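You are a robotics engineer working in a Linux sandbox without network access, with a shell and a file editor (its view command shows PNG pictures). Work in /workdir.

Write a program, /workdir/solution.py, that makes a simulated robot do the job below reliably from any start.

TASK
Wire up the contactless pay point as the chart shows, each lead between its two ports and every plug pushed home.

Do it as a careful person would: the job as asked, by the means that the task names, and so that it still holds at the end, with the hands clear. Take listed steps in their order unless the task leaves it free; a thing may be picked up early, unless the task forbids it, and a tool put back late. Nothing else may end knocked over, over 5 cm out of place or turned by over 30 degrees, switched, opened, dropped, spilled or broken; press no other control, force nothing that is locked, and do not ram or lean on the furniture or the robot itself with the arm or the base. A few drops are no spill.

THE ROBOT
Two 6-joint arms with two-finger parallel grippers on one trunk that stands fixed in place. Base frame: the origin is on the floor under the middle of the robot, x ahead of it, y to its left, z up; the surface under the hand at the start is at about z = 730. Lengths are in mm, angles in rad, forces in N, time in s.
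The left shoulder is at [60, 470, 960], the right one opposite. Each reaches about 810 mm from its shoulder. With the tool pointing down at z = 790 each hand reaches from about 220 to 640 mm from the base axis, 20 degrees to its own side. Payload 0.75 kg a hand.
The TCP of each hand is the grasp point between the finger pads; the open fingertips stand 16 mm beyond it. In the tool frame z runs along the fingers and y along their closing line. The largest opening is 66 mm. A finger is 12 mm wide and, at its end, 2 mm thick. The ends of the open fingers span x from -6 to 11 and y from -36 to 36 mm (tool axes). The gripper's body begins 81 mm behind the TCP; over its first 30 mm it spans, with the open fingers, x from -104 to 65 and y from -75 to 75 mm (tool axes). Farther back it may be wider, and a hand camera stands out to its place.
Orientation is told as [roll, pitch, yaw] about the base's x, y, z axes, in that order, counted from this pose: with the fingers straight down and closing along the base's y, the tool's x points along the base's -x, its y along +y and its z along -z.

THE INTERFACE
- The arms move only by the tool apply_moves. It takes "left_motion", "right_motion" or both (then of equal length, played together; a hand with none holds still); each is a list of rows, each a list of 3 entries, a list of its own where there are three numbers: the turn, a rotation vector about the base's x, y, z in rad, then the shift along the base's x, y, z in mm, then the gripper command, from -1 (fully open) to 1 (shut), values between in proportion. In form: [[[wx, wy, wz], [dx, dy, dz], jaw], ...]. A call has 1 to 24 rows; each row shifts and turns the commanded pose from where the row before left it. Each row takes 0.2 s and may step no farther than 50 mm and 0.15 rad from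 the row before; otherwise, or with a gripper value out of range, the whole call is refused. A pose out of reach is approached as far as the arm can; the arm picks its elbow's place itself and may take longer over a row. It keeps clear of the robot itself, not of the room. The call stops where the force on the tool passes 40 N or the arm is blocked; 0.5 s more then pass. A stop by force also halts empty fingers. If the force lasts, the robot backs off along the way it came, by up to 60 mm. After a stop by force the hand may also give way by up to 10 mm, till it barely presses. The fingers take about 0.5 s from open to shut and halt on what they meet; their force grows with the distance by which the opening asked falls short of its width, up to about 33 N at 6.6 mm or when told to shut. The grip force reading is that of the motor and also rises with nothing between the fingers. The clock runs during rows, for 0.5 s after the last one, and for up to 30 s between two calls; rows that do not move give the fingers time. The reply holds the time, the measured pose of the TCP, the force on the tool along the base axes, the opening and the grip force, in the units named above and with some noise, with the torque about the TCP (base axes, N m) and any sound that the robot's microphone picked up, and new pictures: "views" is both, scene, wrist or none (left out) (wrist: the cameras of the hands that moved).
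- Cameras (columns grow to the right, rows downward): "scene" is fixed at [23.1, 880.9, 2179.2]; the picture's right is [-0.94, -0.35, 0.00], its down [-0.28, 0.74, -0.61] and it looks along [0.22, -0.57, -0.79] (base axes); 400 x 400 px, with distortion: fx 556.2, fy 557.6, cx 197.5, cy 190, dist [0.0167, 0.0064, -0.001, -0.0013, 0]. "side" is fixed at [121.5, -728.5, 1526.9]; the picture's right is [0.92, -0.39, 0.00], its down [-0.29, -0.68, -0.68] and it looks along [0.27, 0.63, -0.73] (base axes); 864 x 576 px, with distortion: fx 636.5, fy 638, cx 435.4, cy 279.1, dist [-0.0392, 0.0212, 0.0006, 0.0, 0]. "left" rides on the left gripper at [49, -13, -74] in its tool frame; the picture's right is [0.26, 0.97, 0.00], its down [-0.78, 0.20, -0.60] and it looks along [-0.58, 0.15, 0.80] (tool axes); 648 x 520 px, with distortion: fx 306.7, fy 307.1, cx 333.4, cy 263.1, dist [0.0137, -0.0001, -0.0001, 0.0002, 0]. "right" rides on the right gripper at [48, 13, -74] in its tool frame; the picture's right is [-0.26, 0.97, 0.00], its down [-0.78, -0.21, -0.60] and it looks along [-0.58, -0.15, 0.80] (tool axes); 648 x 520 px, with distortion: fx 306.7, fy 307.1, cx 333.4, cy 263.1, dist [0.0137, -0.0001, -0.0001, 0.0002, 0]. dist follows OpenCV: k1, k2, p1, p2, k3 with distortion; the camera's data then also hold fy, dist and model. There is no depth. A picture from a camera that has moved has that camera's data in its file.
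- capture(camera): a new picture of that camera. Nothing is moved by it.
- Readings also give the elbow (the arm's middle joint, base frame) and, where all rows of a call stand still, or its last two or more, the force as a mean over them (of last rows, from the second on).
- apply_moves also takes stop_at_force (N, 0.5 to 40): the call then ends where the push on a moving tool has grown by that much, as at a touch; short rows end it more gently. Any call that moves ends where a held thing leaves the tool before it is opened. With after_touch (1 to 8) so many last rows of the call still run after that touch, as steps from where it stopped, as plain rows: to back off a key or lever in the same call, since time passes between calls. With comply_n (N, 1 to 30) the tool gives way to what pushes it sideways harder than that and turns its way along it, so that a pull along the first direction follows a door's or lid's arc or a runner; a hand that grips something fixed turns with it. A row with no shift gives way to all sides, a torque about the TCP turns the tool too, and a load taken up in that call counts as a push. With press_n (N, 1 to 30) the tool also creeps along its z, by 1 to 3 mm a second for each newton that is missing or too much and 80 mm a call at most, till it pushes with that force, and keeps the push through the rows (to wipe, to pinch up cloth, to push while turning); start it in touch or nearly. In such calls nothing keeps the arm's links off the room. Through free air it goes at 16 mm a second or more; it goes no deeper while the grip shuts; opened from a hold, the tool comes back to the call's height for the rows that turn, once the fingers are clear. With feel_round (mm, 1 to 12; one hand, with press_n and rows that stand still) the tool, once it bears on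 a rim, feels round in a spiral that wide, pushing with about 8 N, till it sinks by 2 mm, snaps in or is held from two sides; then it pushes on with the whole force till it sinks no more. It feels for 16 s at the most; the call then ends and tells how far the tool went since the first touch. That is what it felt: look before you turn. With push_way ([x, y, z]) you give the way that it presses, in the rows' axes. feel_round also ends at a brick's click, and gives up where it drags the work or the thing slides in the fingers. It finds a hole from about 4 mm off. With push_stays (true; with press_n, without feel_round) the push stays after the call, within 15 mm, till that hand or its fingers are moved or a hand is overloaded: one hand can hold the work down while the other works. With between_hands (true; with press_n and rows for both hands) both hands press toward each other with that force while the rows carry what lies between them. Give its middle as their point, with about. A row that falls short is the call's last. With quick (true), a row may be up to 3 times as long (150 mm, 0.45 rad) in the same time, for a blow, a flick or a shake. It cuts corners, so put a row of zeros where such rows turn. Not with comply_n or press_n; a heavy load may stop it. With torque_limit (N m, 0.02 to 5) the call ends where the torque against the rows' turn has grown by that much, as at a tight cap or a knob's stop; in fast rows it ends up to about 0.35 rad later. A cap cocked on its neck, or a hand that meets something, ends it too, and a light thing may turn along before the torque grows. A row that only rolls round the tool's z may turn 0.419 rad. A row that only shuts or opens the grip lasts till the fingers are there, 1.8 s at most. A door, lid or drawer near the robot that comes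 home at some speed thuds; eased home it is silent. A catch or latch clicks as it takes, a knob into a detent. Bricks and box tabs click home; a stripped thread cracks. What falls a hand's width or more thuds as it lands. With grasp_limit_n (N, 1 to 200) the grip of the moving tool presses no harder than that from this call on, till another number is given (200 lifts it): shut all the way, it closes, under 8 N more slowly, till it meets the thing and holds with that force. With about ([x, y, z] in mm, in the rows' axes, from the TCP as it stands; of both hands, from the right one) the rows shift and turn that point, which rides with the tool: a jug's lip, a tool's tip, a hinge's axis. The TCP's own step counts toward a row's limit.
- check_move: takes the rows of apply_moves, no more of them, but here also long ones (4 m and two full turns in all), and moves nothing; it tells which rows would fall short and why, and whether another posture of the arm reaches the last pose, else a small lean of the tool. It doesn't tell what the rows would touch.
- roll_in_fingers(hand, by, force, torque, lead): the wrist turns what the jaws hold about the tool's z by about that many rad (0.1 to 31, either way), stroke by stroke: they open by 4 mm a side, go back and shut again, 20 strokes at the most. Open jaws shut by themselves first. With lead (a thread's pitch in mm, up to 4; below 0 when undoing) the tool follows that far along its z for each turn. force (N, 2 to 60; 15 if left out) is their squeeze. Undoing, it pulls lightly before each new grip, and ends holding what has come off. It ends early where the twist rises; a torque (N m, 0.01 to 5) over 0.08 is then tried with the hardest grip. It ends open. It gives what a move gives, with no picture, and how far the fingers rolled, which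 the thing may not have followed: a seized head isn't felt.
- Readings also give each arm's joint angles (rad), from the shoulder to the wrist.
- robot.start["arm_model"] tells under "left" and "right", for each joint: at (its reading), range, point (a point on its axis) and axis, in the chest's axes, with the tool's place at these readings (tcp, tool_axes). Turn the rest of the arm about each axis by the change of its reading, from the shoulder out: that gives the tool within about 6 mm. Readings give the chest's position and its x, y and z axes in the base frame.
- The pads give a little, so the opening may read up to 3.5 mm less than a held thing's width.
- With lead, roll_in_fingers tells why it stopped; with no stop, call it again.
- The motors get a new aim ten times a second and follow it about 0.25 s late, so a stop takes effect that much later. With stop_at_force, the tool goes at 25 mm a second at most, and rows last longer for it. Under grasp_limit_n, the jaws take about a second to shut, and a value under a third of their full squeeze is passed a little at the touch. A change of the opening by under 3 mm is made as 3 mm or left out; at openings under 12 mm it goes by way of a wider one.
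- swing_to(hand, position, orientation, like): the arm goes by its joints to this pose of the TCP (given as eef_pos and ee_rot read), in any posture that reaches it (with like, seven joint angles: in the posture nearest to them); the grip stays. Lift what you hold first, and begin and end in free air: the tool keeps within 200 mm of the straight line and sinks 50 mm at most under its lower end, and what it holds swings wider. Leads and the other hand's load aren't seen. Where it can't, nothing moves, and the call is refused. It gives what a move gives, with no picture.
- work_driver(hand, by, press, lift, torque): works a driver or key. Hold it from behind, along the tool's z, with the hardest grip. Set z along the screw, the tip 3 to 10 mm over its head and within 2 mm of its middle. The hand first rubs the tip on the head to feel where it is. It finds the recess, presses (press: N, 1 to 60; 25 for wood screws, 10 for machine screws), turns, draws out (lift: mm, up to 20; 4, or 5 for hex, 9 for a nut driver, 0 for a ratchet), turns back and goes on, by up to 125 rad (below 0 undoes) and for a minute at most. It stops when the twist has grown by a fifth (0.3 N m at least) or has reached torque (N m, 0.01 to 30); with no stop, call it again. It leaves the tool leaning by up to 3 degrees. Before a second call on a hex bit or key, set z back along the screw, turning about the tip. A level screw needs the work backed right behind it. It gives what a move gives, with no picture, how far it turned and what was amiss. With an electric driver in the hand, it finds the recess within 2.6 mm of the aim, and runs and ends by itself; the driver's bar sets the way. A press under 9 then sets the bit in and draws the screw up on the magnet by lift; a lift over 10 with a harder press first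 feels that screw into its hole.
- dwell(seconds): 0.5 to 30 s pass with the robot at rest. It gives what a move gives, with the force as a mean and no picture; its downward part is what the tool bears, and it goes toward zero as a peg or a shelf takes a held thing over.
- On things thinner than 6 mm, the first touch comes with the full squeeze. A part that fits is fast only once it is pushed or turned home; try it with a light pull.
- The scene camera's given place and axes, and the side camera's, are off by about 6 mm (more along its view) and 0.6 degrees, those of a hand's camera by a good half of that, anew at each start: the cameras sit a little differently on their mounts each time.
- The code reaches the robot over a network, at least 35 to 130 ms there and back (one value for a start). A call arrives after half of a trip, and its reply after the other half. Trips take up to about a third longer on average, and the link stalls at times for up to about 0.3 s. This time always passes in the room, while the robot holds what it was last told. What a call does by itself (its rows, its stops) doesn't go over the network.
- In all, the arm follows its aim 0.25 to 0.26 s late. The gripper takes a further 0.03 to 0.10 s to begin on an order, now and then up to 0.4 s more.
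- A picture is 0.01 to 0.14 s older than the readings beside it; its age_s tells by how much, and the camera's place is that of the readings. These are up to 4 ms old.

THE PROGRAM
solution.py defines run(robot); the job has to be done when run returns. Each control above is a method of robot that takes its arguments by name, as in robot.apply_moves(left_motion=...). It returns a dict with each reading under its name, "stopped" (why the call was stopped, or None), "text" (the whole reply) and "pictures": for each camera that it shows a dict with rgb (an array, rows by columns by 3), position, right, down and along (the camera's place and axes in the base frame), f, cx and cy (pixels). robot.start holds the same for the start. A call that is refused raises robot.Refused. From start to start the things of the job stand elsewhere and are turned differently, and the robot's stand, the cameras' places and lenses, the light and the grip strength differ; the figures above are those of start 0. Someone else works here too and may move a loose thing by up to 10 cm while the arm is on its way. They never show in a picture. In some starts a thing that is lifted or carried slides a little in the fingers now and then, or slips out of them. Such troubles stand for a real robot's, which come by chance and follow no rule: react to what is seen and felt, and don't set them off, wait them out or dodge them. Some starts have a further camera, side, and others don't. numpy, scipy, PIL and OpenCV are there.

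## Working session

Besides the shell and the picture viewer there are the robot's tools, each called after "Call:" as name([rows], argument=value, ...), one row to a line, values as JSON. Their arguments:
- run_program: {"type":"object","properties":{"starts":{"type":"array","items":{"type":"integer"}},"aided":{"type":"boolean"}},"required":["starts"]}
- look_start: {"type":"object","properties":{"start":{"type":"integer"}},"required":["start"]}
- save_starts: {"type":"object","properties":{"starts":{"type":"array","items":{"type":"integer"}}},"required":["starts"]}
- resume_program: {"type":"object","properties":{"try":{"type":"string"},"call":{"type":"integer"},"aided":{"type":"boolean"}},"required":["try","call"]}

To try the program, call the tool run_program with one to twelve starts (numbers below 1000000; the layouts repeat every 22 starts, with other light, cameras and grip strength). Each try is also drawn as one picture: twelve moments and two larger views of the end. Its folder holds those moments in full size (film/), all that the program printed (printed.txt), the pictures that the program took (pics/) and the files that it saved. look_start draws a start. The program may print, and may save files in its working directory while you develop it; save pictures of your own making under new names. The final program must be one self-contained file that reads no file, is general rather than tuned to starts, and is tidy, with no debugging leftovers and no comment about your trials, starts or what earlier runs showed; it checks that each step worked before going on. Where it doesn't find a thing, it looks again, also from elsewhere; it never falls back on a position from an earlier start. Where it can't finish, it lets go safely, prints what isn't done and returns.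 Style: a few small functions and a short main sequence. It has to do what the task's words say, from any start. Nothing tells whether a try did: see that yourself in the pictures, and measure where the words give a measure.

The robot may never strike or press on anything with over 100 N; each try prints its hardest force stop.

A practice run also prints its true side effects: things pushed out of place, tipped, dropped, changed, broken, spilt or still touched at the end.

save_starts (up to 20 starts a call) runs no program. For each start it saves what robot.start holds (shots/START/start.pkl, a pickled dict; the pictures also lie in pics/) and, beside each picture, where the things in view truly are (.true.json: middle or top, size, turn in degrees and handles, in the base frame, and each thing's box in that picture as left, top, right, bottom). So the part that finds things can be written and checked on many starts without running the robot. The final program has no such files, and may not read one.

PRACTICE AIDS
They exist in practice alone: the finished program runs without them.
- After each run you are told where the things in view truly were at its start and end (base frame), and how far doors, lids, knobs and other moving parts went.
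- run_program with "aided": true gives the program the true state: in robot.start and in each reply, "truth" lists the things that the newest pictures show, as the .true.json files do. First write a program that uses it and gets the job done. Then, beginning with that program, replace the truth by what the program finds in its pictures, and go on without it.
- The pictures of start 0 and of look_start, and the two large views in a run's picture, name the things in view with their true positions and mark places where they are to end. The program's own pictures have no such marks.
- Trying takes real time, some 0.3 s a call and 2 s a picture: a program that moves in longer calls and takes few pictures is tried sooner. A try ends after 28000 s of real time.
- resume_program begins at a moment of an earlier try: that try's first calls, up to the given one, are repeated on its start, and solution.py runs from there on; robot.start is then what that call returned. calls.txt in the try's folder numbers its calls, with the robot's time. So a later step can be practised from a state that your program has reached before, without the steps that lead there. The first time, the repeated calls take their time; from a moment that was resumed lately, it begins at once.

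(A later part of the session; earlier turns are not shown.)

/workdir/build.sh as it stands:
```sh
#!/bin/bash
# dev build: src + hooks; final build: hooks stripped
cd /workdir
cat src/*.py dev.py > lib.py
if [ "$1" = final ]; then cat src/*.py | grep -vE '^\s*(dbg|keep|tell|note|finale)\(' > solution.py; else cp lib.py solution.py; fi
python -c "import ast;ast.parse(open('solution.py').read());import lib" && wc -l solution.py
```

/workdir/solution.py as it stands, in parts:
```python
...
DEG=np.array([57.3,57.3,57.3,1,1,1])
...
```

View /workdir/tmp/m1.png

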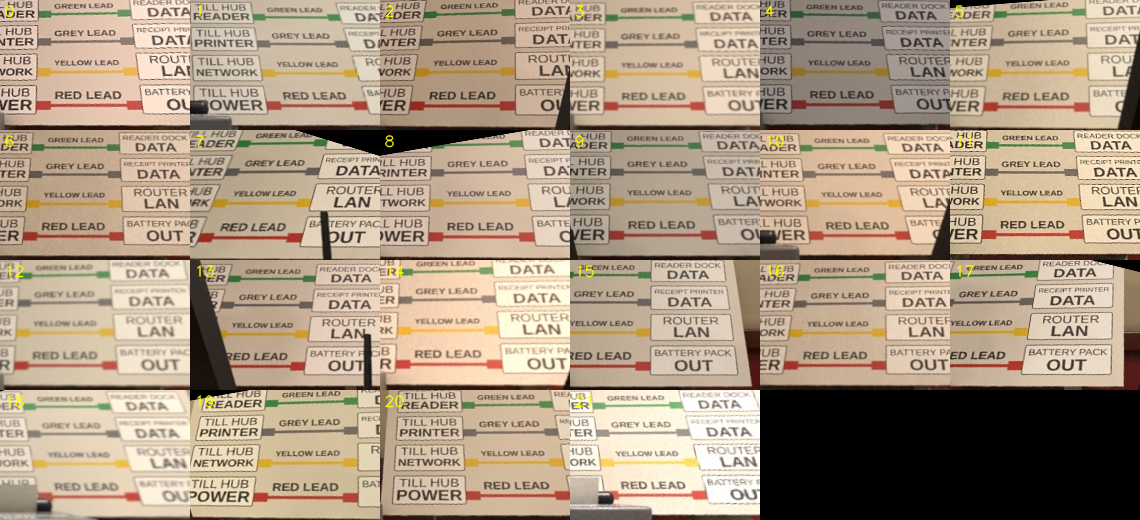

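```bash
cd /workdir && ./build.sh final && awk 'length>120{print FILENAME": "FNR": "length}' solution.py; python - <<'EOF'
import ast,re
s=open('/workdir/solution.py').read();t=ast.parse(s)
names=[n.name for n in ast.walk(t) if isinstance(n,(ast.FunctionDef,ast.ClassDef))]+[x.id for n in t.body if isinstance(n,ast.Assign) for y in n.targets for x in ast.walk(y) if isinstance(x,ast.Name)]
print([n for n in names if len(re.findall(r'\b'+n+r'\b',s))<2])
print(sorted(((n.end_lineno-n.lineno+1,n.name) for n in ast.walk(t) if isinstance(n,ast.FunctionDef)),reverse=True)[:10])
print(re.findall(r'.*\b(?:dbg|keep|tell|note|finale|DEG|brief)\b.*',s))
EOF
sed -n '/taking plugs and putting/,$p' solution.py
```

```text
1202 solution.py
solution.py: 611: 124
solution.py: 628: 123
solution.py: 724: 133
solution.py: 738: 135
solution.py: 754: 122
solution.py: 841: 122
solution.py: 903: 123
solution.py: 979: 121
solution.py: 1070: 121
['run']
[(32, 'fit_plug'), (29, 'calibrate'), (28, 'push_in'), (27, 'survey'), (24, 'find_fingers'), (23, 'grasp'), (21, 'connect'), (20, 'search_pose'), (20, 'plugs_in'), (19, 'outline')]
['    """Fit the view\'s pose to the marks that show near their places; keep those that agree with it."""', '        """A look at the table, which is kept to tell later where the leads lie."""']
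# ---------------------------------------------------------------- taking plugs and putting them down

PITCHES = [0.13, 0.2, 0.26, 0.33, 0.4, 0.47, 0.54, 0.6, 0.66, 0.73, 0.8]  # by which the hand leans forward on a plug
CARRY_Z, CARRY_X = 60, -85
LEAD_REACH = 315  # from a port to the lead's other plug, with some slack left
NEAR = np.array([0.1, 0.05, 0.05, 3, 3, 1.2])  # a plug's place when the fingers have come down to it
STEADY = np.array([0.015, 0.02, 0.015, 0.8, 1.0, 0.6])  # a plug's place in the fingers just after the grip
SLID = np.array([0.015, 0.15, 0.02, 4, 0.7, 4])
STROKES = [[(-50, 0), (40, 0)], [(0, -25), (0, 35)], [(0, 25), (0, -35)]]  # over a plug: along it and across


class Plug:
    """The plug for a port, its pose, and how it is to be held."""

    def __init__(self, port, place):
        self.port, self.place = port, place
        self.width, self.height, self.tip = PLUGS[port.kind]
        self.arm = self.pitch = self.held = None  # held: its pose in the hand

    def fit(self, view, guess, spread):
        return fit_plug(view, guess, self.port.colour, self.port.kind, spread)

    def grip(self, pitch=None):
        """The hand's pose on the plug: its lower corners just above the table, and clear of the device's top edge."""
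        pitch = pitch or self.pitch
        along = min(4, 6.5 - (0.35 - pitch) * (DEVICES[self.port.device][3] - PORT_Z))
        return hand_pose([along, 0, 0.8 + 6 * np.sin(pitch) - self.height / 2], pitch)

    def nose(self):
        return apply(self.held, [BODY / 2 + self.tip, 0, 0])

    def askew(self):
        """Whether it has turned in the fingers by more than the hand can make up for, or hangs by its very top."""
        gap = self.grip() @ self.held
        return norm(between(np.eye(4), gap)[:3]) > 0.14 or gap[2, 3] < 1 - self.height / 2

    def in_fingers(self):
        return -2.6 < self.arm.opening - self.width < 0.4


def upright(place):
    """The pose without its roll, and level unless it clearly dips."""
    return placed(place[:3, 3], 0, dip(place) * (abs(dip(place)) > 0.12), heading(place))


def aloft(place):
    return placed([min(place[0, 3], CARRY_X), place[1, 3], CARRY_Z], yaw=heading(place))


def strain(rig, arm, plug, pitch, places):
    """How awkward it is to hold the plug at and above these places: a stretched elbow and a straight wrist count most."""
    worst = 0
    for place in [*map(upright, places), *map(aloft, places)]:
        if not 0.1 < pitch - dip(place) < (0.68 if place[2, 3] < 20 else 0.85):
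            return np.inf
        q, short = rig.joints(arm, place @ plug.grip(pitch), arm.at)
        if short > 0.5 or min(*(q - arm.limits[0]), *(arm.limits[1] - q)) < 0.04:
            return np.inf
        if q[2] < 0.7 or q[4] < 0.22 or abs(q[3]) > 2:  # the last: the wrist would pass through its straight posture
            return np.inf
        worst = max(worst, (1.3 - q[2]) / 0.15, (0.45 - q[4]) / 0.15)
    return worst ** 2 + ((pitch - 0.35) / 0.17) ** 2


def ways(rig, plug, places):
    """The arms and pitches with which the plug can be held at all these places, the easiest first."""
    strains = {(arm, pitch): strain(rig, arm, plug, pitch, places) for arm in rig.arms for pitch in PITCHES}
    return sorted((way for way in strains if strains[way] < np.inf), key=strains.get)


def sweep(rig, plug, stroke):
    """Brush over the plug with the shut fingers, to push off a lead that lies on it."""
    top = placed([*plug.place[:2, 3], 1.5 * plug.height + 1], yaw=heading(plug.place))
    start, end = (top @ pose(shift=[x, y, 0]) @ plug.grip(min(plug.pitch, 0.66)) for x, y in stroke)
    rig.set_jaws(plug.arm, 0)
    for hand, height in ((start, 45), (start, 0), (end, 0), (end, 45)):
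        rig.move(plug.arm, shifted(hand, [min(-25 - hand[0, 3], 0), 0, height]), speed=12)
    rig.set_jaws(plug.arm, 66)


def grasp(rig, plug, higher=0):
    """Come down shut, so that other leads stay outside, open round the plug and close on it."""
    arm, expected = plug.arm, plug.place
    over = shifted(upright(expected) @ plug.grip(), [0, 0, plug.height + 2 + 10 * abs(dip(expected))])
    rig.set_jaws(arm, 0)
    rig.move(arm, shifted(over, [0, 0, 5]), speed=15)
    rig.settle(arm, over, 2)
    rig.set_jaws(arm, plug.width + 14)
    view = rig.look(arm)
    plug.place, quality = fit_lying(view, expected, plug.port.colour, plug.port.kind, NEAR)
    if quality < 0.25 or abs((inv(expected) @ plug.place)[1, 3]) > 6:
        return False
    grip = shifted(upright(plug.place) @ plug.grip(), [0, 0, higher])
    rig.move(arm, shifted(grip, [0, 0, 6]), speed=10)
    rig.settle(arm, grip, 1.4)
    rig.set_jaws(arm, 0)
    if arm.opening > plug.width + 0.4:  # a lead that lies beside the plug is pinched too
        rig.set_jaws(arm, arm.opening + 5)
        rig.move(arm, shifted(grip, [0, 0, 3.5 - higher]), speed=10)
        rig.set_jaws(arm, 0)
    along, _, up = (plug.grip() @ inv(rig.where(arm)) @ plug.place)[:3, 3]
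    plug.held = inv(plug.grip()) @ pose(shift=[along, 0, up])
    return plug.in_fingers()


def carry(rig, plug, place, speed=35):
    """Move the held plug to a pose. False if it has left the fingers or is held back."""
    rig.move(plug.arm, place @ inv(plug.held), speed)
    return plug.in_fingers() and apart(rig.where(plug.arm) @ plug.held, place) < 22


def watch(rig, plug, renew):
    """Look at the held plug, and follow it if it has slid in the fingers. Gives the picture, or None if it isn't there."""
    view = rig.look(plug.arm)
    hand = view.pose @ plug.arm.to_hand
    (same, quality), slid = (plug.fit(view, hand @ plug.held, spread) for spread in (STEADY, SLID))
    if slid[1] > quality + 0.12 or apart(same, hand @ plug.held) > 3:
        plug.held, quality = inv(hand) @ slid[0], slid[1]
    elif renew:
        plug.held = inv(hand) @ same
    return view if quality > 0.12 else None


def covered(view, plug):
    """Whether another lead lies on the held plug."""
    top = grid(np.linspace(-27, 11, 39), np.linspace(-0.5, 0.5, 15) * (plug.width + 1), plug.height / 2)
    top[:12, :, 1:] *= 0.4  # the boot is thinner
    top = apply(view.pose @ plug.arm.to_hand @ plug.held, top)
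    share = max((view.sample(tint(view, colour), top) > 0.5).mean() for colour in HUES if colour != plug.port.colour)
    return share > 0.06


def let_go(rig, plug):
    """Open the fingers a little and draw them up and back."""
    rig.set_jaws(plug.arm, plug.width + 12)
    rig.move(plug.arm, shifted(rig.where(plug.arm), [-12, 0, 50]), speed=15)
    rig.set_jaws(plug.arm, 66)


def put_down(rig, plug, spot):
    """Lay the plug on the table, if it is still held, and let go."""
    for place in (rig.where(plug.arm) @ plug.held, spot):
        if plug.in_fingers():
            carry(rig, plug, aloft(place))
    if plug.in_fingers():
        plug.place, low = spot, upright(spot) @ plug.grip(min(plug.pitch, 0.68 + max(dip(spot), 0)))
        low[2, 3] = max(low[2, 3], (spot @ inv(plug.held))[2, 3])
        rig.move(plug.arm, shifted(low, [0, 0, 10]), speed=15)
        rig.settle(plug.arm, shifted(low, [0, 0, 1.5]), 2.5)
    let_go(rig, plug)


def clear_spots(rig, plug, x, y):
    """Places on the table for the plug, those first that are free of leads and near this one."""
    table, taken = grid(TABLE_X, TABLE_Y, 3), np.full((len(TABLE_X), len(TABLE_Y)), 0.3, np.float32)
    for view in rig.overviews:
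        leads = np.max([tint(view, colour) * (0.3 if colour == plug.port.colour else 1) for colour in HUES], axis=0)
        taken = np.where(view.sample(view.gray, table) > 55, view.sample(leads, table), taken)
    cost = cv2.GaussianBlur(cv2.blur(taken, (19, 27)), (0, 0), 3) + norm(table[..., :2] - [x, y], axis=2) / 2000
    cost[(TABLE_X > -75) | (TABLE_X < 320 - rig.row[3])] = np.inf
    cost[norm(table[..., :2] - [0, far_end(plug.port).y], axis=2) > LEAD_REACH] = np.inf
    for i, j in zip(*np.unravel_index(np.argsort(cost[::4, ::4], axis=None)[:250], cost[::4, ::4].shape)):
        yield placed([TABLE_X[4 * i], TABLE_Y[4 * j], plug.height / 2])


def resting_place(rig, plug):
    """A clear spot from which an arm can take the plug to its port, even if its lead swings it round."""
    onward = [way for way in ways(rig, plug, [before_port(plug.port, -5)]) if way[1] < 0.68]
    onward = [way for way in onward if way[0] is plug.arm] or onward
    other = onward[0][0]
    near = (-110, plug.place[1, 3]) if other is plug.arm else (370 - rig.row[3], other.sign * 35 - rig.row[4])
    for swing in (0.8, 0.5, 0):
        for spot in clear_spots(rig, plug, *near):
            swung = spot @ pose([0, 0, other.sign * swing])
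            if (strain(rig, plug.arm, plug, min(plug.pitch, 0.66), [spot]) < 14
                    and any(strain(rig, arm, plug, pitch, [swung]) < 14 for arm, pitch in onward[:3])):
                return spot
    return placed([min(plug.place[0, 3], CARRY_X), plug.place[1, 3], plug.height / 2])


# ---------------------------------------------------------------- plugging in

IN_PORT = np.array([0.02, 0.03, 0.06, 4, 1.2, 0.4])
HALF_OUT = np.array([0.03, 0.08, 0.15, 5, 3, 1.5])
OFFSETS = [(0, 0), (0, 0), (0, 1.6), (0, -1.6), (1.8, 0), (-1.8, 0), (0, 3.2), (0, -3.2)]  # sideways and up, in turn


def push_in(rig, plug, line):
    """Lead the tip in along this line and press ever harder while it goes on. Gives whether it snapped, and how deep."""
    def tip():
        return apply(rig.where(arm), plug.nose())

    def press(force):
        rig.press(arm, lag, shifted(hand, tip() - apply(hand, plug.nose())), plug.nose(), force)
        depths.append(tip()[0])

    arm, snaps, hand = plug.arm, rig.snaps, line @ inv(plug.held)
    for depth in (-16, -12, -9, -6, -3.5, -1.2, 2.2):
        lag = arm.aim - arm.q
        if tip()[0] < depth:
            rig.nudge(arm, ([depth, *line[1:3, 3]] - tip()) * [1, 0.5, 0.5])
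    depths = [tip()[0]] * 2
    for force in range(4, 36, 4):
        stalled = force > 12 + 4 * max(depths[-1] - 1, 0) and depths[-1] - depths[-3] < 0.5
        if rig.reply['stopped'] or stalled or depths[-1] > plug.tip + 4:
            break
        if rig.snaps > snaps:  # the snap comes a little before the end
            if norm(arm.force) < 29:
                press(force - 1)
            break
        press(force)
    if not rig.reply['stopped']:
        rig.press(arm, lag - arm.slack, rig.where(arm), plug.nose(), 0)
        arm.slack = np.zeros(6)
    return rig.snaps > snaps, depths[-1]


def back_out(rig, plug):
    """Draw the plug straight back from the port. False if it sticks there."""
    hand = rig.where(plug.arm)
    rig.move(plug.arm, shifted(hand, [-apply(hand, plug.nose())[0] - 32, 0, 0]), speed=8)
    return apply(rig.where(plug.arm), plug.nose())[0] < 0


def plug_in(rig, plug):
    """Carry the lifted plug to its port and push it in. False if it has to be taken anew."""
    arm, port, jams = plug.arm, plug.port, 0
    if not all(carry(rig, plug, place) for place in (aloft(before_port(port, 0)), before_port(port, plug.tip + 40))):
        return False
    watch(rig, plug, False)
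    for n, offset in enumerate(OFFSETS):
        line = shifted(before_port(port, plug.tip + 20), [0, *offset])
        if jams == 3 or plug.askew() or not carry(rig, plug, line) or not watch(rig, plug, False) or plug.askew():
            break
        home, depth = push_in(rig, plug, line)
        if home or not plug.in_fingers() or not back_out(rig, plug):
            return True
        jams += depth > 3
        if depth < 3 and n == 0:  # the touch tells how far the plug is from the camera
            ray = (rig.where(arm) @ inv(arm.to_hand) - rig.where(arm) @ plug.held)[:3, 3]
            plug.held = plug.held @ pose(shift=ray / ray[0] * np.clip(0.5 - depth, -2.5, 2.5) * 0.8)
    return False


def plug_at(rig, port):
    """The plug that shows in this port, straight or askew, or None."""
    plug = Plug(port, before_port(port, 1))
    arm, pitch = ways(rig, plug, [plug.place])[0]
    make_way(rig, arm)
    for x, aside, z in ((-65, 0, 75), (-55, 12, 90)):
        rig.move(arm, hand_pose([x, port.y + arm.sign * aside, z], pitch))
        view = rig.look(arm)
        straight, askew = (plug.fit(view, plug.place, spread) for spread in (IN_PORT, HALF_OUT))
        place, quality = askew if askew[1] > max(straight[1] + 0.2, 0.5) else straight
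        if quality > 0.38:
            return Plug(port, place)
    return None


def is_home(plug, leeway):
    return plug is not None and plug.place[0, 3] > -BODY / 2 - leeway and abs(heading(plug.place)) < 0.1


# ---------------------------------------------------------------- the job

def loose_plug(views, port, least=0.55):
    """The plug for this port that lies on the table in these pictures; of two, the one on the port's side."""
    found = sorted((f for view in views for f in plugs_in(view, port.colour) if f[0] > least), key=lambda f: -f[0])
    ends = []
    for quality, kind, place in found:
        if quality > found[0][0] - 0.35 and all(norm((place - other)[:2, 3]) > 25 for _, other in ends):
            ends.append((kind, place))
    side = port.y - far_end(port).y
    places = [place for kind, place in ends[:2] if kind == port.kind]
    return Plug(port, max(places, key=lambda place: side * place[1, 3])) if places else None


def search(rig, port, y, tries):
    """Look over the table for the port's plug, nearest to this y first; later tries look from elsewhere."""
    for arm, at in sorted(((arm, at) for arm in rig.arms for at in stations(rig, arm)[:3]), key=lambda s: abs(s[1] - y)):
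        make_way(rig, arm)
        view = overlook(rig, arm, at, (-185, -230, -150)[tries % 3])
        if plug := loose_plug([view], port, 0.55 if tries < 2 else 0.4):
            return plug
    return None


def seen_again(view, plug):
    """The plug where it was expected, even if it shows poorly, or else one that shows well."""
    for quality, kind, place in plugs_in(view, plug.port.colour):
        if quality > 0.35 and kind == plug.port.kind and norm((place - plug.place)[:2, 3]) < 25:
            return Plug(plug.port, place)
    return loose_plug([view], plug.port)


def make_way(rig, arm):
    """Get ready to work with this arm."""
    for other in rig.arms:
        if other.flipped() or other is not arm and rig.where(other)[2, 3] < 200:
            rest(rig, other)


def approach(rig, plug):
    """Choose a hand and bring it above and behind the plug, following it if it has moved. False if it doesn't show."""
    for _ in range(3):
        direct = ways(rig, plug, [before_port(plug.port, -5), plug.place])
        choice = direct or ways(rig, plug, [plug.place])
        if not choice:
            return False
        plug.arm, plug.pitch = choice[0]
        make_way(rig, plug.arm)
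        if not direct:
            overlook(rig, plug.arm, stations(rig, plug.arm)[2])
        rig.move(plug.arm, shifted(upright(plug.place) @ pose(shift=[-35, 0, 0]) @ plug.grip(), [0, 0, 65]))
        seen = seen_again(rig.overview(plug.arm), plug)
        if seen is None:
            return False
        expected, plug.place = plug.place, seen.place
        if apart(expected, plug.place) < 15:
            return True
    return False


def deliver(rig, plug, fussy):
    """Lift the gripped plug and plug it in, or else lay it where it can be taken anew. Tells which it was."""
    view = carry(rig, plug, aloft(plug.place)) and watch(rig, plug, True)
    if view and fussy and covered(view, plug):
        put_down(rig, plug, plug.place)
        return 'covered'
    reaches = strain(rig, plug.arm, plug, plug.pitch, [before_port(plug.port, -5)]) < np.inf
    if view and reaches and plug_in(rig, plug):
        let_go(rig, plug)
        return 'in'
    held = plug.in_fingers()
    put_down(rig, plug, resting_place(rig, plug) if held else plug.place)
    return 'laid' if held else 'lost'


def reseat(rig, plug):
    """Take a plug that sits only part way in its port and push it on; if it stays short, put it in anew."""
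    plug.arm, plug.pitch = ways(rig, plug, [before_port(plug.port, 1)])[0]
    if grasp(rig, plug):
        home, depth = push_in(rig, plug, before_port(plug.port, 0))
        if not home and depth < plug.tip - 2.5 and back_out(rig, plug):
            deliver(rig, plug, False)
            return
    let_go(rig, plug)


def connect(rig, port, plug=None):
    """Get this port's plug pushed home, with several tries."""
    y, misses, sweeps, blocked = port.y, 0, 0, False
    for tries in range(12):
        plug = plug or search(rig, port, y, tries)
        if plug is None or not approach(rig, plug):
            y, plug = plug.place[1, 3] if plug else y, None
        elif blocked:
            sweep(rig, plug, STROKES[sweeps % len(STROKES)])
            sweeps, blocked = sweeps + 1, False
        elif not grasp(rig, plug, 2 * (misses % 2)):
            let_go(rig, plug)
            misses += 1
            blocked = misses % 3 == 0
        else:
            outcome = deliver(rig, plug, sweeps < len(STROKES))
            blocked = outcome == 'covered'
            if outcome in ('in', 'lost'):
                y, plug = rig.where(plug.arm)[1, 3], None
                if plug_at(rig, port):
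                    return


def work_order(rig):
    """The ports in turn, each with its plug as the survey shows it."""
    order = [(port, loose_plug(rig.overviews, port)) for port in PORTS]
    (reader, _), (_, grey) = order[3:5]
    if grey and grey.place[1, 3] > reader.y - 10:  # the green lead would close round that plug
        order[3:5] = order[4], order[3]
    return order


def check_and_repair(rig):
    """Look at every port and mend what is not home, till all is well. Gives the ports that stay faulty."""
    leeway = dict.fromkeys(PORTS, 1.2)
    for rounds_left in (4, 3, 2, 1, 0):
        faults = []
        for port in PORTS:
            plug = plug_at(rig, port)
            if not is_home(plug, leeway[port]):
                faults.append(port)
                if rounds_left and plug:
                    reseat(rig, plug)
                    leeway[port] += 0.4  # the picture may mislead by a little
                elif rounds_left:
                    connect(rig, port)
        if not faults:
            break
    return faults


def run(robot):
    rig, faults = Rig(robot), PORTS
    if survey(rig):
        for port, plug in work_order(rig):
            connect(rig, port, plug)
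        faults = check_and_repair(rig)
    else:
        print('the devices were not found')
    for arm in rig.arms:
        rest(rig, arm)
    for port in faults:
        print(f'not done: the {port.colour} lead is not home in {port.device} {port.label}')
```

```bash
cd /workdir; cat build.sh; wc -l src/* solution.py; awk 'length>120{print FILENAME": "FNR": "length}' solution.py
```

```text
#!/bin/bash
# dev build: src + hooks; final build: hooks stripped
cd /workdir
cat src/*.py dev.py > lib.py
if [ "$1" = final ]; then cat src/*.py | grep -vE '^\s*(dbg|keep|tell|note|finale)\(' > solution.py; else cp lib.py solution.py; fi
python -c "import ast;ast.parse(open('solution.py').read());import lib" && wc -l solution.py
    15 src/a_head.py
   110 src/b_geom.py
   180 src/c_marks.py
   250 src/d_arm.py
    71 src/e_survey.py
   166 src/f_plugs.py
   193 src/g_handle.py
   250 src/h_insert.py
  1202 solution.py
  2437 total
solution.py: 611: 124
solution.py: 628: 123
solution.py: 724: 133
solution.py: 738: 135
solution.py: 754: 122
solution.py: 841: 122
solution.py: 903: 123
solution.py: 979: 121
solution.py: 1070: 121
```

```bash
cd /workdir; sed -n 1,420p solution.py
```

```text
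"""Wire up the contactless pay point: four leads, eight plugs.

Lengths are in mm, angles in rad.  Places are told in the frame of the row of devices: its
origin is on the table under the middle of the hub's front, x into the devices, y left, z up.
"""
from collections import namedtuple
from contextlib import suppress
from functools import lru_cache

import cv2
import numpy as np
from PIL import Image, ImageDraw, ImageFont
from scipy.optimize import least_squares
from scipy.spatial.transform import Rotation


# ---------------------------------------------------------------- geometry

def pose(turn=(0, 0, 0), shift=(0, 0, 0)):
    """4 x 4 pose (or a stack of them) from a rotation vector and a shift."""
    turn = np.asarray(turn, float)
    T = np.zeros(turn.shape[:-1] + (4, 4))
    T[..., :3, :3] = Rotation.from_rotvec(turn.reshape(-1, 3)).as_matrix().reshape(turn.shape + (3,))
    T[..., :3, 3] = shift
    T[..., 3, 3] = 1
    return T


def placed(position, roll=0.0, pitch=0.0, yaw=0.0):
    return pose(Rotation.from_euler('xyz', [roll, pitch, yaw]).as_rotvec(), position)


def hinge(axis, point, angle):
    T = pose(axis * np.asarray(angle)[..., None])
    T[..., :3, 3] = point - (T[..., :3, :3] @ point[..., None])[..., 0]
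    return T


def apply(T, points):
    return np.asarray(points, float) @ T[:3, :3].T + T[:3, 3]


def between(A, B):
    """Turn and shift, along the fixed axes, that lead from pose A to pose B."""
    return np.r_[Rotation.from_matrix(B[:3, :3] @ A[:3, :3].T).as_rotvec(), B[:3, 3] - A[:3, 3]]


def apart(A, B):
    """Distance between two poses; a turn counts as at the end of a 50 mm lever."""
    return norm(between(A, B) * [50, 50, 50, 1, 1, 1])


def moved(T, step):
    out = pose(step[:3]) @ T
    out[:3, 3] = T[:3, 3] + step[3:]
    return out


def shifted(T, shift):
    return pose(shift=shift) @ T


def heading(T):
    return np.arctan2(T[1, 0], T[0, 0])


def dip(T):
    """By how much the pose's x points downward."""
    return -np.arcsin(T[2, 0])


def grid(xs, ys, z):
    return np.stack(np.broadcast_arrays(xs[:, None], ys[None], z), -1).astype(float)


def climb(worth, spread, tries, stages):
    """Random search, ever narrower, for the step of most worth within about the spread."""
    steps, random = np.zeros((1, 6)), np.random.default_rng(0)
    for scatter, slop in stages:
        more = steps[random.integers(len(steps), size=tries)] + random.normal(size=(tries, 6)) * spread * scatter
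        steps = np.r_[steps, more]
        values = worth(steps, slop)
        steps = steps[np.argsort(-values)[:max(tries // 100, 5)]]
    return steps[0], values.max()


inv, norm = np.linalg.inv, np.linalg.norm
DOWN = pose([0, np.pi, 0])


class View:
    """A picture, with the pose of its camera."""

    def __init__(self, picture):
        self.rgb = picture['rgb']
        self.gray = cv2.cvtColor(self.rgb, cv2.COLOR_RGB2GRAY)
        self.f = np.array([picture['f'], picture.get('fy', picture['f'])])
        self.c = np.array([picture['cx'], picture['cy']])
        self.k = picture.get('dist', [0, 0])
        axes = np.array([picture['right'], picture['down'], picture['along']]).T
        self.pose = self.read = pose(Rotation.from_matrix(axes).as_rotvec(), picture['position'])

    def swell(self, n):
        r = np.minimum((n * n).sum(-1, keepdims=True), 4)
        return 1 + self.k[0] * r + self.k[1] * r * r

    def pixels(self, local):
        n = local[..., :2] / np.maximum(local[..., 2:], 1e-3)
        return n * self.swell(n) * self.f + self.c

    def project(self, points):
        return self.pixels((np.asarray(points) - self.pose[:3, 3]) @ self.pose[:3, :3])

    def scale(self, place):
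        """Pixels to the mm at this pose."""
        return self.f[0] / max((place - self.pose)[:3, 3] @ self.pose[:3, 2], 20)

    def sample(self, image, points, outside=0):
        """The image's values where these points (a 2D array of them) show."""
        return values_at(image, self.project(points), outside)


def values_at(image, pixels, outside=0):
    return cv2.remap(image, np.float32(pixels), None, cv2.INTER_LINEAR, borderValue=(outside,) * 3)


# ---------------------------------------------------------------- the devices' lettering and ports as landmarks

# device: place along the row, width, depth, height
DEVICES = {'reader dock': (334.7, 100, 128, 60.4), 'receipt printer': (194.8, 120, 160, 105.3),
           'till hub': (0, 208, 120, 66.3), 'router': (-185.2, 108, 98, 62.3),
           'battery pack': (-310.5, 84, 138, 66.3)}
Port = namedtuple('Port', 'device label y kind colour label_size')
PORTS = [  # with the lead that the chart gives to each, in the order of work
    Port('reader dock', 'DATA', 334.7, 'usb-c', 'green', (32.6, 8.6)),
    Port('battery pack', 'OUT', -310.5, 'barrel', 'red', (25.8, 8.8)),
    Port('receipt printer', 'DATA', 194.8, 'usb-a', 'grey', (32.6, 8.6)),
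    Port('till hub', 'READER', 75, 'usb-a', 'green', (39.8, 6.6)),
    Port('till hub', 'PRINTER', 25, 'usb-a', 'grey', (39.8, 6.4)),
    Port('router', 'LAN', -185.2, 'rj45', 'yellow', (24.8, 8.6)),
    Port('till hub', 'NETWORK', -25, 'rj45', 'yellow', (39.8, 5.5)),
    Port('till hub', 'POWER', -75, 'barrel', 'red', (39.8, 7.4))]
TITLES = {'receipt printer': (94, 13), 'till hub': (55, 14), 'router': (47, 14), 'battery pack': (66, 11)}
MOUTHS = {'usb-c': (9.3, 3.7), 'usb-a': (12.9, 5.4), 'rj45': (12.9, 9.4), 'barrel': (6.4, 6.4)}
PORT_Z, LABEL_Z, TOP_LABEL_X, TITLE_X = 36.1, 52.8, 11.05, 27.1
DOTS = 6  # per mm, in the drawings
LETTER_WIDTH = {' ': 40, 'I': 40, 'L': 87, 'T': 87, 'E': 95, 'P': 95, 'Y': 95, 'O': 111, 'W': 135}


def far_end(port):
    """The port at the other end of this port's lead."""
    return next(other for other in PORTS if other.colour == port.colour and other != port)


def lettering(text, width, height):
    """Bold capitals that fill a box."""
    font, cells = ImageFont.load_default(100), []
    for before, letter in zip(' ' + text, text):
        cell = np.zeros((100, LETTER_WIDTH.get(letter, 103)), np.float32)
        if letter != ' ':
            glyph = Image.new('L', (160, 160))
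            ImageDraw.Draw(glyph).text((20, 10), letter, 255, font, stroke_width=3)
            side = 1 if letter in 'AWTY' else 8
            cell[:, side:-side] = cv2.resize(np.float32(glyph.crop(glyph.getbbox())) / 255,
                                             (cell.shape[1] - 2 * side, 100))
        if before + letter in ('AT', 'TA'):
            cells[-1][:, -10:] += cell[:, :10]
            cell = cell[:, 10:]
        cells.append(cell)
    ink = np.hstack(cells)
    used = np.flatnonzero(ink.any(0))
    return cv2.resize(ink[:, used[0]:used[-1] + 1], (round(width * DOTS), round(height * DOTS)),
                      interpolation=cv2.INTER_AREA)


def mouth(kind, device):
    """A port's dark mouth, in a rim that shows on a dark device."""
    w, h = MOUTHS[kind]
    y, x = np.mgrid[:round((h + 6) * DOTS), :round((w + 6) * DOTS)] / DOTS
    x, y = abs(x - x.mean()), abs(y - y.mean())
    out = np.hypot(x, y) - w / 2 if kind == 'barrel' else np.maximum(x - w / 2, y - h / 2)
    hole, rim = (np.clip((edge - out) * DOTS + 0.5, 0, 1) for edge in (0.1, 0.75))
    shine, depth = {'till hub': (0, 1), 'receipt printer': (0.8, 0.7), 'router': (1, 0.3)}.get(device, (1, 0.03))
    return np.float32(shine * (rim - hole) - depth * hole)


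class Mark:
    """A drawing that lies on a device's front or top."""

    def __init__(self, centre, on_top, ink):
        self.centre, self.ink = np.array(centre, float), ink
        down = np.array([-1, 0, 0] if on_top else [0, 0, -1])
        self.normal = np.cross(down, [0, -1, 0])
        half = np.array(ink.shape[::-1]) / DOTS / 2
        self.corners = self.centre + np.array([[-1, -1], [1, -1], [1, 1], [-1, 1]]) * half @ [[0, -1, 0], down]

    def drawn(self, corners, size, blur):
        """The drawing as it shows between these corners of a small picture."""
        h, w = self.ink.shape
        warp = cv2.getPerspectiveTransform(np.float32([[0, 0], [w, 0], [w, h], [0, h]]) - 0.5,
                                           np.float32((corners + 0.5) * 3 - 0.5))
        fine = cv2.warpPerspective(cv2.GaussianBlur(self.ink, (0, 0), max(0.3, w / size[0] / 8)), warp,
                                   tuple(size * 3), borderMode=cv2.BORDER_REPLICATE)
        return cv2.GaussianBlur(cv2.resize(fine, tuple(size), interpolation=cv2.INTER_AREA), (0, 0), blur)

    def likeness(self, view, reach, blur):
        """Map of how well it fits round where the view expects it, and the pixel of the map's origin."""
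        ray = view.pose[:3, 3] - self.centre
        if -ray @ view.pose[:3, 2] < 30 or ray @ self.normal < 0.22 * norm(ray):
            return None
        corners = view.project(self.corners)
        low = np.floor(corners.min(0)).astype(int)
        size = np.ceil(corners.max(0)).astype(int) - low + 1
        a, b = np.maximum(low - reach, 0), np.minimum(low + size + reach, view.gray.shape[::-1])
        if size.min() < 6 or size.max() > 250 or (b - a < size + 2).any():
            return None
        mask = cv2.fillConvexPoly(np.zeros(size[::-1], np.float32), np.int32(np.round(corners - low)), 1)
        drawing = self.drawn(corners - low, size, blur)
        return correlation(view.gray[a[1]:b[1], a[0]:b[0]], drawing, mask), view.project(self.centre) + a - low


def word_marks(text, device, centre, on_top, width, height):
    ink = np.pad(lettering(text, width, height), 9) * (-1 if device == 'till hub' else 1)
    if width < 24:
        return [Mark(centre, on_top, ink)]
    part = ink.shape[1] // 2 + 9
    aside = np.array([0, (ink.shape[1] - part) / 2 / DOTS, 0])
    return [Mark(centre + aside, on_top, ink[:, :part]), Mark(centre - aside, on_top, ink[:, -part:])]


def landmarks():
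    marks = []
    for device, label, y, kind, _, (w, h) in PORTS:
        top = DEVICES[device][3]
        scale = 0.98 if device == 'till hub' else 0.92
        marks.append(Mark([-0.4, y, PORT_Z], False, mouth(kind, device)))
        marks += word_marks(label, device, [0, y, LABEL_Z], False, w, h)
        marks += word_marks(label, device, [TOP_LABEL_X, y, top], True, w * scale, h)
    for device, size in TITLES.items():
        marks += word_marks(device.upper(), device, [TITLE_X, DEVICES[device][0], DEVICES[device][3]], True, *size)
    return marks


def correlation(image, drawing, mask):
    n, image = mask.sum(), np.float32(image - image.mean())
    drawing = (drawing - (drawing * mask).sum() / n) * mask
    both, total, power = (cv2.matchTemplate(a, b, cv2.TM_CCORR)
                          for a, b in ((image, drawing), (image, mask), (image * image, mask)))
    return both / np.sqrt((np.maximum(power - total ** 2 / n, 0) + 4 * n) * (drawing ** 2).sum() + 1e-9)


def summit(score, origin):
    """Place, to a fraction of a pixel, and height of a map's highest point."""
    y, x = np.unravel_index(score.argmax(), score.shape)
    if not (0 < x < score.shape[1] - 1 and 0 < y < score.shape[0] - 1):
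        return origin, 0
    s = score[y - 1:y + 2, x - 1:x + 2].astype(float)
    cross = (s[2, 2] + s[0, 0] - s[0, 2] - s[2, 0]) / 4
    bend = np.array([[s[1, 2] + s[1, 0] - 2 * s[1, 1], cross], [cross, s[2, 1] + s[0, 1] - 2 * s[1, 1]]])
    if np.linalg.det(bend) <= 0:
        return origin, 0
    step = np.linalg.solve(bend, [(s[1, 2] - s[1, 0]) / 2, (s[2, 1] - s[0, 1]) / 2])
    return origin + [x, y] - np.clip(step, -1, 1), s[1, 1]


MARKS = landmarks()


def search_pose(view, spread):
    """Move the view's pose, within about the spread, to where most marks fit. Gives their vote."""
    distance = max(norm(view.pose[[0, 2], 3] - [0, 45]), 60)
    reach = int(min(2.5 * view.f[0] * np.hypot(spread[0], max(spread[3:]) / distance), 130))
    maps = [(mark.centre, *fit) for mark in MARKS if (fit := mark.likeness(view, reach, 1.3))]

    def votes(steps, slop):
        axes = pose(steps[:, :3])[:, :3, :3] @ view.pose[:3, :3]
        total = -0.04 * ((steps / spread) ** 2).sum(1)
        for centre, score, origin in maps:
            local = ((centre - view.pose[:3, 3] - steps[:, None, 3:]) @ axes)[:, 0]
            at = np.round(view.pixels(local) - origin).astype(int)
            inside = (at >= 0).all(1) & (at < score.shape[::-1]).all(1)
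            worth = cv2.dilate(2.4 * np.clip(score - 0.35, 0, 1) ** 2, np.ones((slop, slop)))
            total[inside] += worth[at[inside, 1], at[inside, 0]]
        return total

    step, vote = climb(votes, spread, 6000, ((1, 9), (0.35, 7), (0.15, 5), (0.06, 3), (0.03, 1)))
    view.pose = moved(view.pose, step)
    return vote


def fit_pose(view, prior, spread):
    """Fit the view's pose to the marks that show near their places; keep those that agree with it."""
    for reach in (7, 4, 3):
        seen = [(mark.centre, *summit(*fit)) for mark in MARKS if (fit := mark.likeness(view, reach, 0.9))]
        view.points = np.array([s[0] for s in seen if s[2] > 0.65]).reshape(-1, 3)
        view.spots = np.array([s[1] for s in seen if s[2] > 0.65]).reshape(-1, 2)

        def misfit(step):
            view.pose = moved(prior, step)
            return np.r_[(view.project(view.points) - view.spots).ravel() / 0.3, step / spread]

        misfit(least_squares(misfit, between(prior, view.pose), loss='soft_l1', x_scale=spread).x)
    good = norm(view.project(view.points) - view.spots, axis=1) < 1.5
    view.points, view.spots = view.points[good], view.spots[good]


# ---------------------------------------------------------------- the arms

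JOINTS = [0, 1, 3, 4, 5, 6]
PLAY = np.array([3, 11, 5.5, 3, 3, 2]) / 1000  # about how far friction makes each joint trail its aim
STIFFNESS = np.array([70, 270, 295, 58, 110, 15]) * 1000.0  # of the joints, N mm / rad
MOST_TORQUE = 7500  # N mm at the first joint: with more it trails so far that the robot takes it for blocked
# Outline of an open finger in the hand's frame: the tool's axes, from the middle of the fingers' ends.
FINGER = np.array([[-2.5, 116.5, -54.5], [6, 33, 0], [-6, 33, 0], [-0.9, 30, -60], [-60, 116, -80]])
TOOL_TO_HAND = pose(shift=[3.5, 0, 16])
ERROR_SPREAD = np.repeat([0.006, 3.5, 0.025, 0.008], [3, 3, 6, 6])  # camera's turn and shift, joints' offset and sag
ROW_SPREAD = np.array([1e-3, 1e-3, 0.02, 100, 100, 2])


class Arm:
    """One arm's chain of joints, with what the pictures have told about its errors."""

    def __init__(self, side, start):
        model = start['arm_model'][side]
        chest = pose(shift=start['chest position'])
        self.side, self.sign = side, 1 if side == 'left' else -1
        self.axis = np.array(model['axis'])[JOINTS]
        self.axis /= norm(self.axis, axis=1, keepdims=True)
        self.point = apply(chest, model['point'])[JOINTS]
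        self.at, self.limits = np.array(model['at'])[JOINTS], np.array(model['range'])[JOINTS].T
        self.tool = chest @ pose(Rotation.from_matrix(np.array(model['tool_axes']).T).as_rotvec(), model['tcp'])
        self.error, self.slack, self.play, self.jaw = np.zeros(18), np.zeros(6), PLAY, -1.0
        self.q, self.mount_shift, self.views = self.at, None, []
        self.update(start)
        self.aim = self.q
        self.camera = inv(self.read) @ View(start['pictures'][side]).read
        self.to_hand = inv(self.camera) @ TOOL_TO_HAND

    def chain(self, q):
        """The tool's pose as it reads at these joint angles, the joints' axes and points on them."""
        T, axes, points = np.eye(4), [], []
        for axis, point, turn in zip(self.axis, self.point, hinge(self.axis, self.point, q - self.at)):
            axes.append(T[:3, :3] @ axis)
            points.append(apply(T, point))
            T = T @ turn
        return T @ self.tool, np.array(axes), np.array(points)

    @staticmethod
    def true_camera(error, read, axes, points):
        """The camera's true pose in the base frame from its read pose; takes stacks too."""
        lever = np.cross(axes, read[..., None, :3, 3] - points)[..., 2] / 500
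        turns = hinge(axes, points, error[6:12] + error[12:] * lever)
        T = read @ pose(error[:3], error[3:6])
        for j in reversed(range(6)):
            T = turns[..., j, :, :] @ T
        return T

    def hand(self, q):
        """The hand's true pose in the base frame, and the joints' axes and points."""
        tool, axes, points = self.chain(q)
        return self.true_camera(self.error, tool @ self.camera, axes, points) @ self.to_hand, axes, points

    def solve(self, chain, goal, q):
        """Joint angles near q that bring the chain's end to the goal, and by how much it falls short."""
        weight = np.repeat([200, 1], 3)
        for _ in range(40):
            T, axes, points = chain(q)
            gap = between(T, goal) * weight
            if norm(gap) < 0.02:
                break
            J = np.c_[200 * axes, np.cross(axes, T[:3, 3] - points)].T
            q = np.clip(q + np.clip(np.linalg.solve(J.T @ J + 25 * np.eye(6), J.T @ gap), -0.3, 0.3), *self.limits)
        return q, norm(gap)

    def update(self, reply):
        self.read = placed(reply[self.side + '_eef_pos'], *reply[self.side + '_ee_rot']) @ DOWN
        self.q = self.solve(self.chain, self.read, np.array(reply[self.side + '_joint angles'])[JOINTS])[0]
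        self.opening = reply[self.side + '_opening']
        self.force = np.array(reply.get(self.side + '_mean force', reply[self.side + '_ft_force']))

    def flipped(self):
        """Whether the wrist has turned over."""
        return self.q[4] < 0 or abs(self.q[3]) > 2.6

    def find_fingers(self):
        """Learn from the open fingertips, which stand still in the pictures, how the camera sits on the hand."""
        view = View.__new__(View)
        view.__dict__.update(self.views[-1].__dict__, pose=inv(TOOL_TO_HAND) @ self.camera)
        gray = np.max([v.gray for v in self.views], axis=0)
        spots = []
        for side in (1, -1):
            outline = view.project(FINGER * [1, side, 1])
            x, y = np.round(outline[1]).astype(int)
            fine = cv2.fillPoly(np.ones((244, 244), np.float32),
                                [np.int32(np.round((outline - [x, y] + 30.5) * 64 - 8))], 0, shift=4)
            drawing = cv2.GaussianBlur(cv2.resize(fine, (61, 61), interpolation=cv2.INTER_AREA), (0, 0), 1)
            window = gray[y - 75:y + 76, x - 75:x + 76]
            dark, bright = np.percentile(window, [8, 80])
            window = np.clip(window, dark + 10, 10 + (dark + bright) / 2).astype(np.float32)
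            spot, fit = summit(cv2.matchTemplate(window, drawing, cv2.TM_CCOEFF_NORMED), outline[1] - 45)
            if fit < 0.93:
                return False
            spots.append(spot)
        tips = FINGER[1] * [[1, 1, 1], [1, -1, 1]]
        shift = least_squares(lambda s: (view.project(tips - s) - spots).ravel(), np.zeros(3)).x
        self.to_hand = inv(shifted(view.pose, shift))
        self.mount_shift = shift @ view.pose[:3, :3]
        return True


class Rig:
    """The robot, moved and seen in the frame of the row of devices."""

    def __init__(self, robot):
        self.robot, self.reply, self.snaps, self.overviews = robot, robot.start, 0, []
        self.arms = [Arm(side, robot.start) for side in ('left', 'right')]
        self.row = np.array([0, 0, 0, 520, 0, 730.0])  # turn and shift of the row in the base frame

    def to_row(self, row=None):
        row = self.row if row is None else row
```

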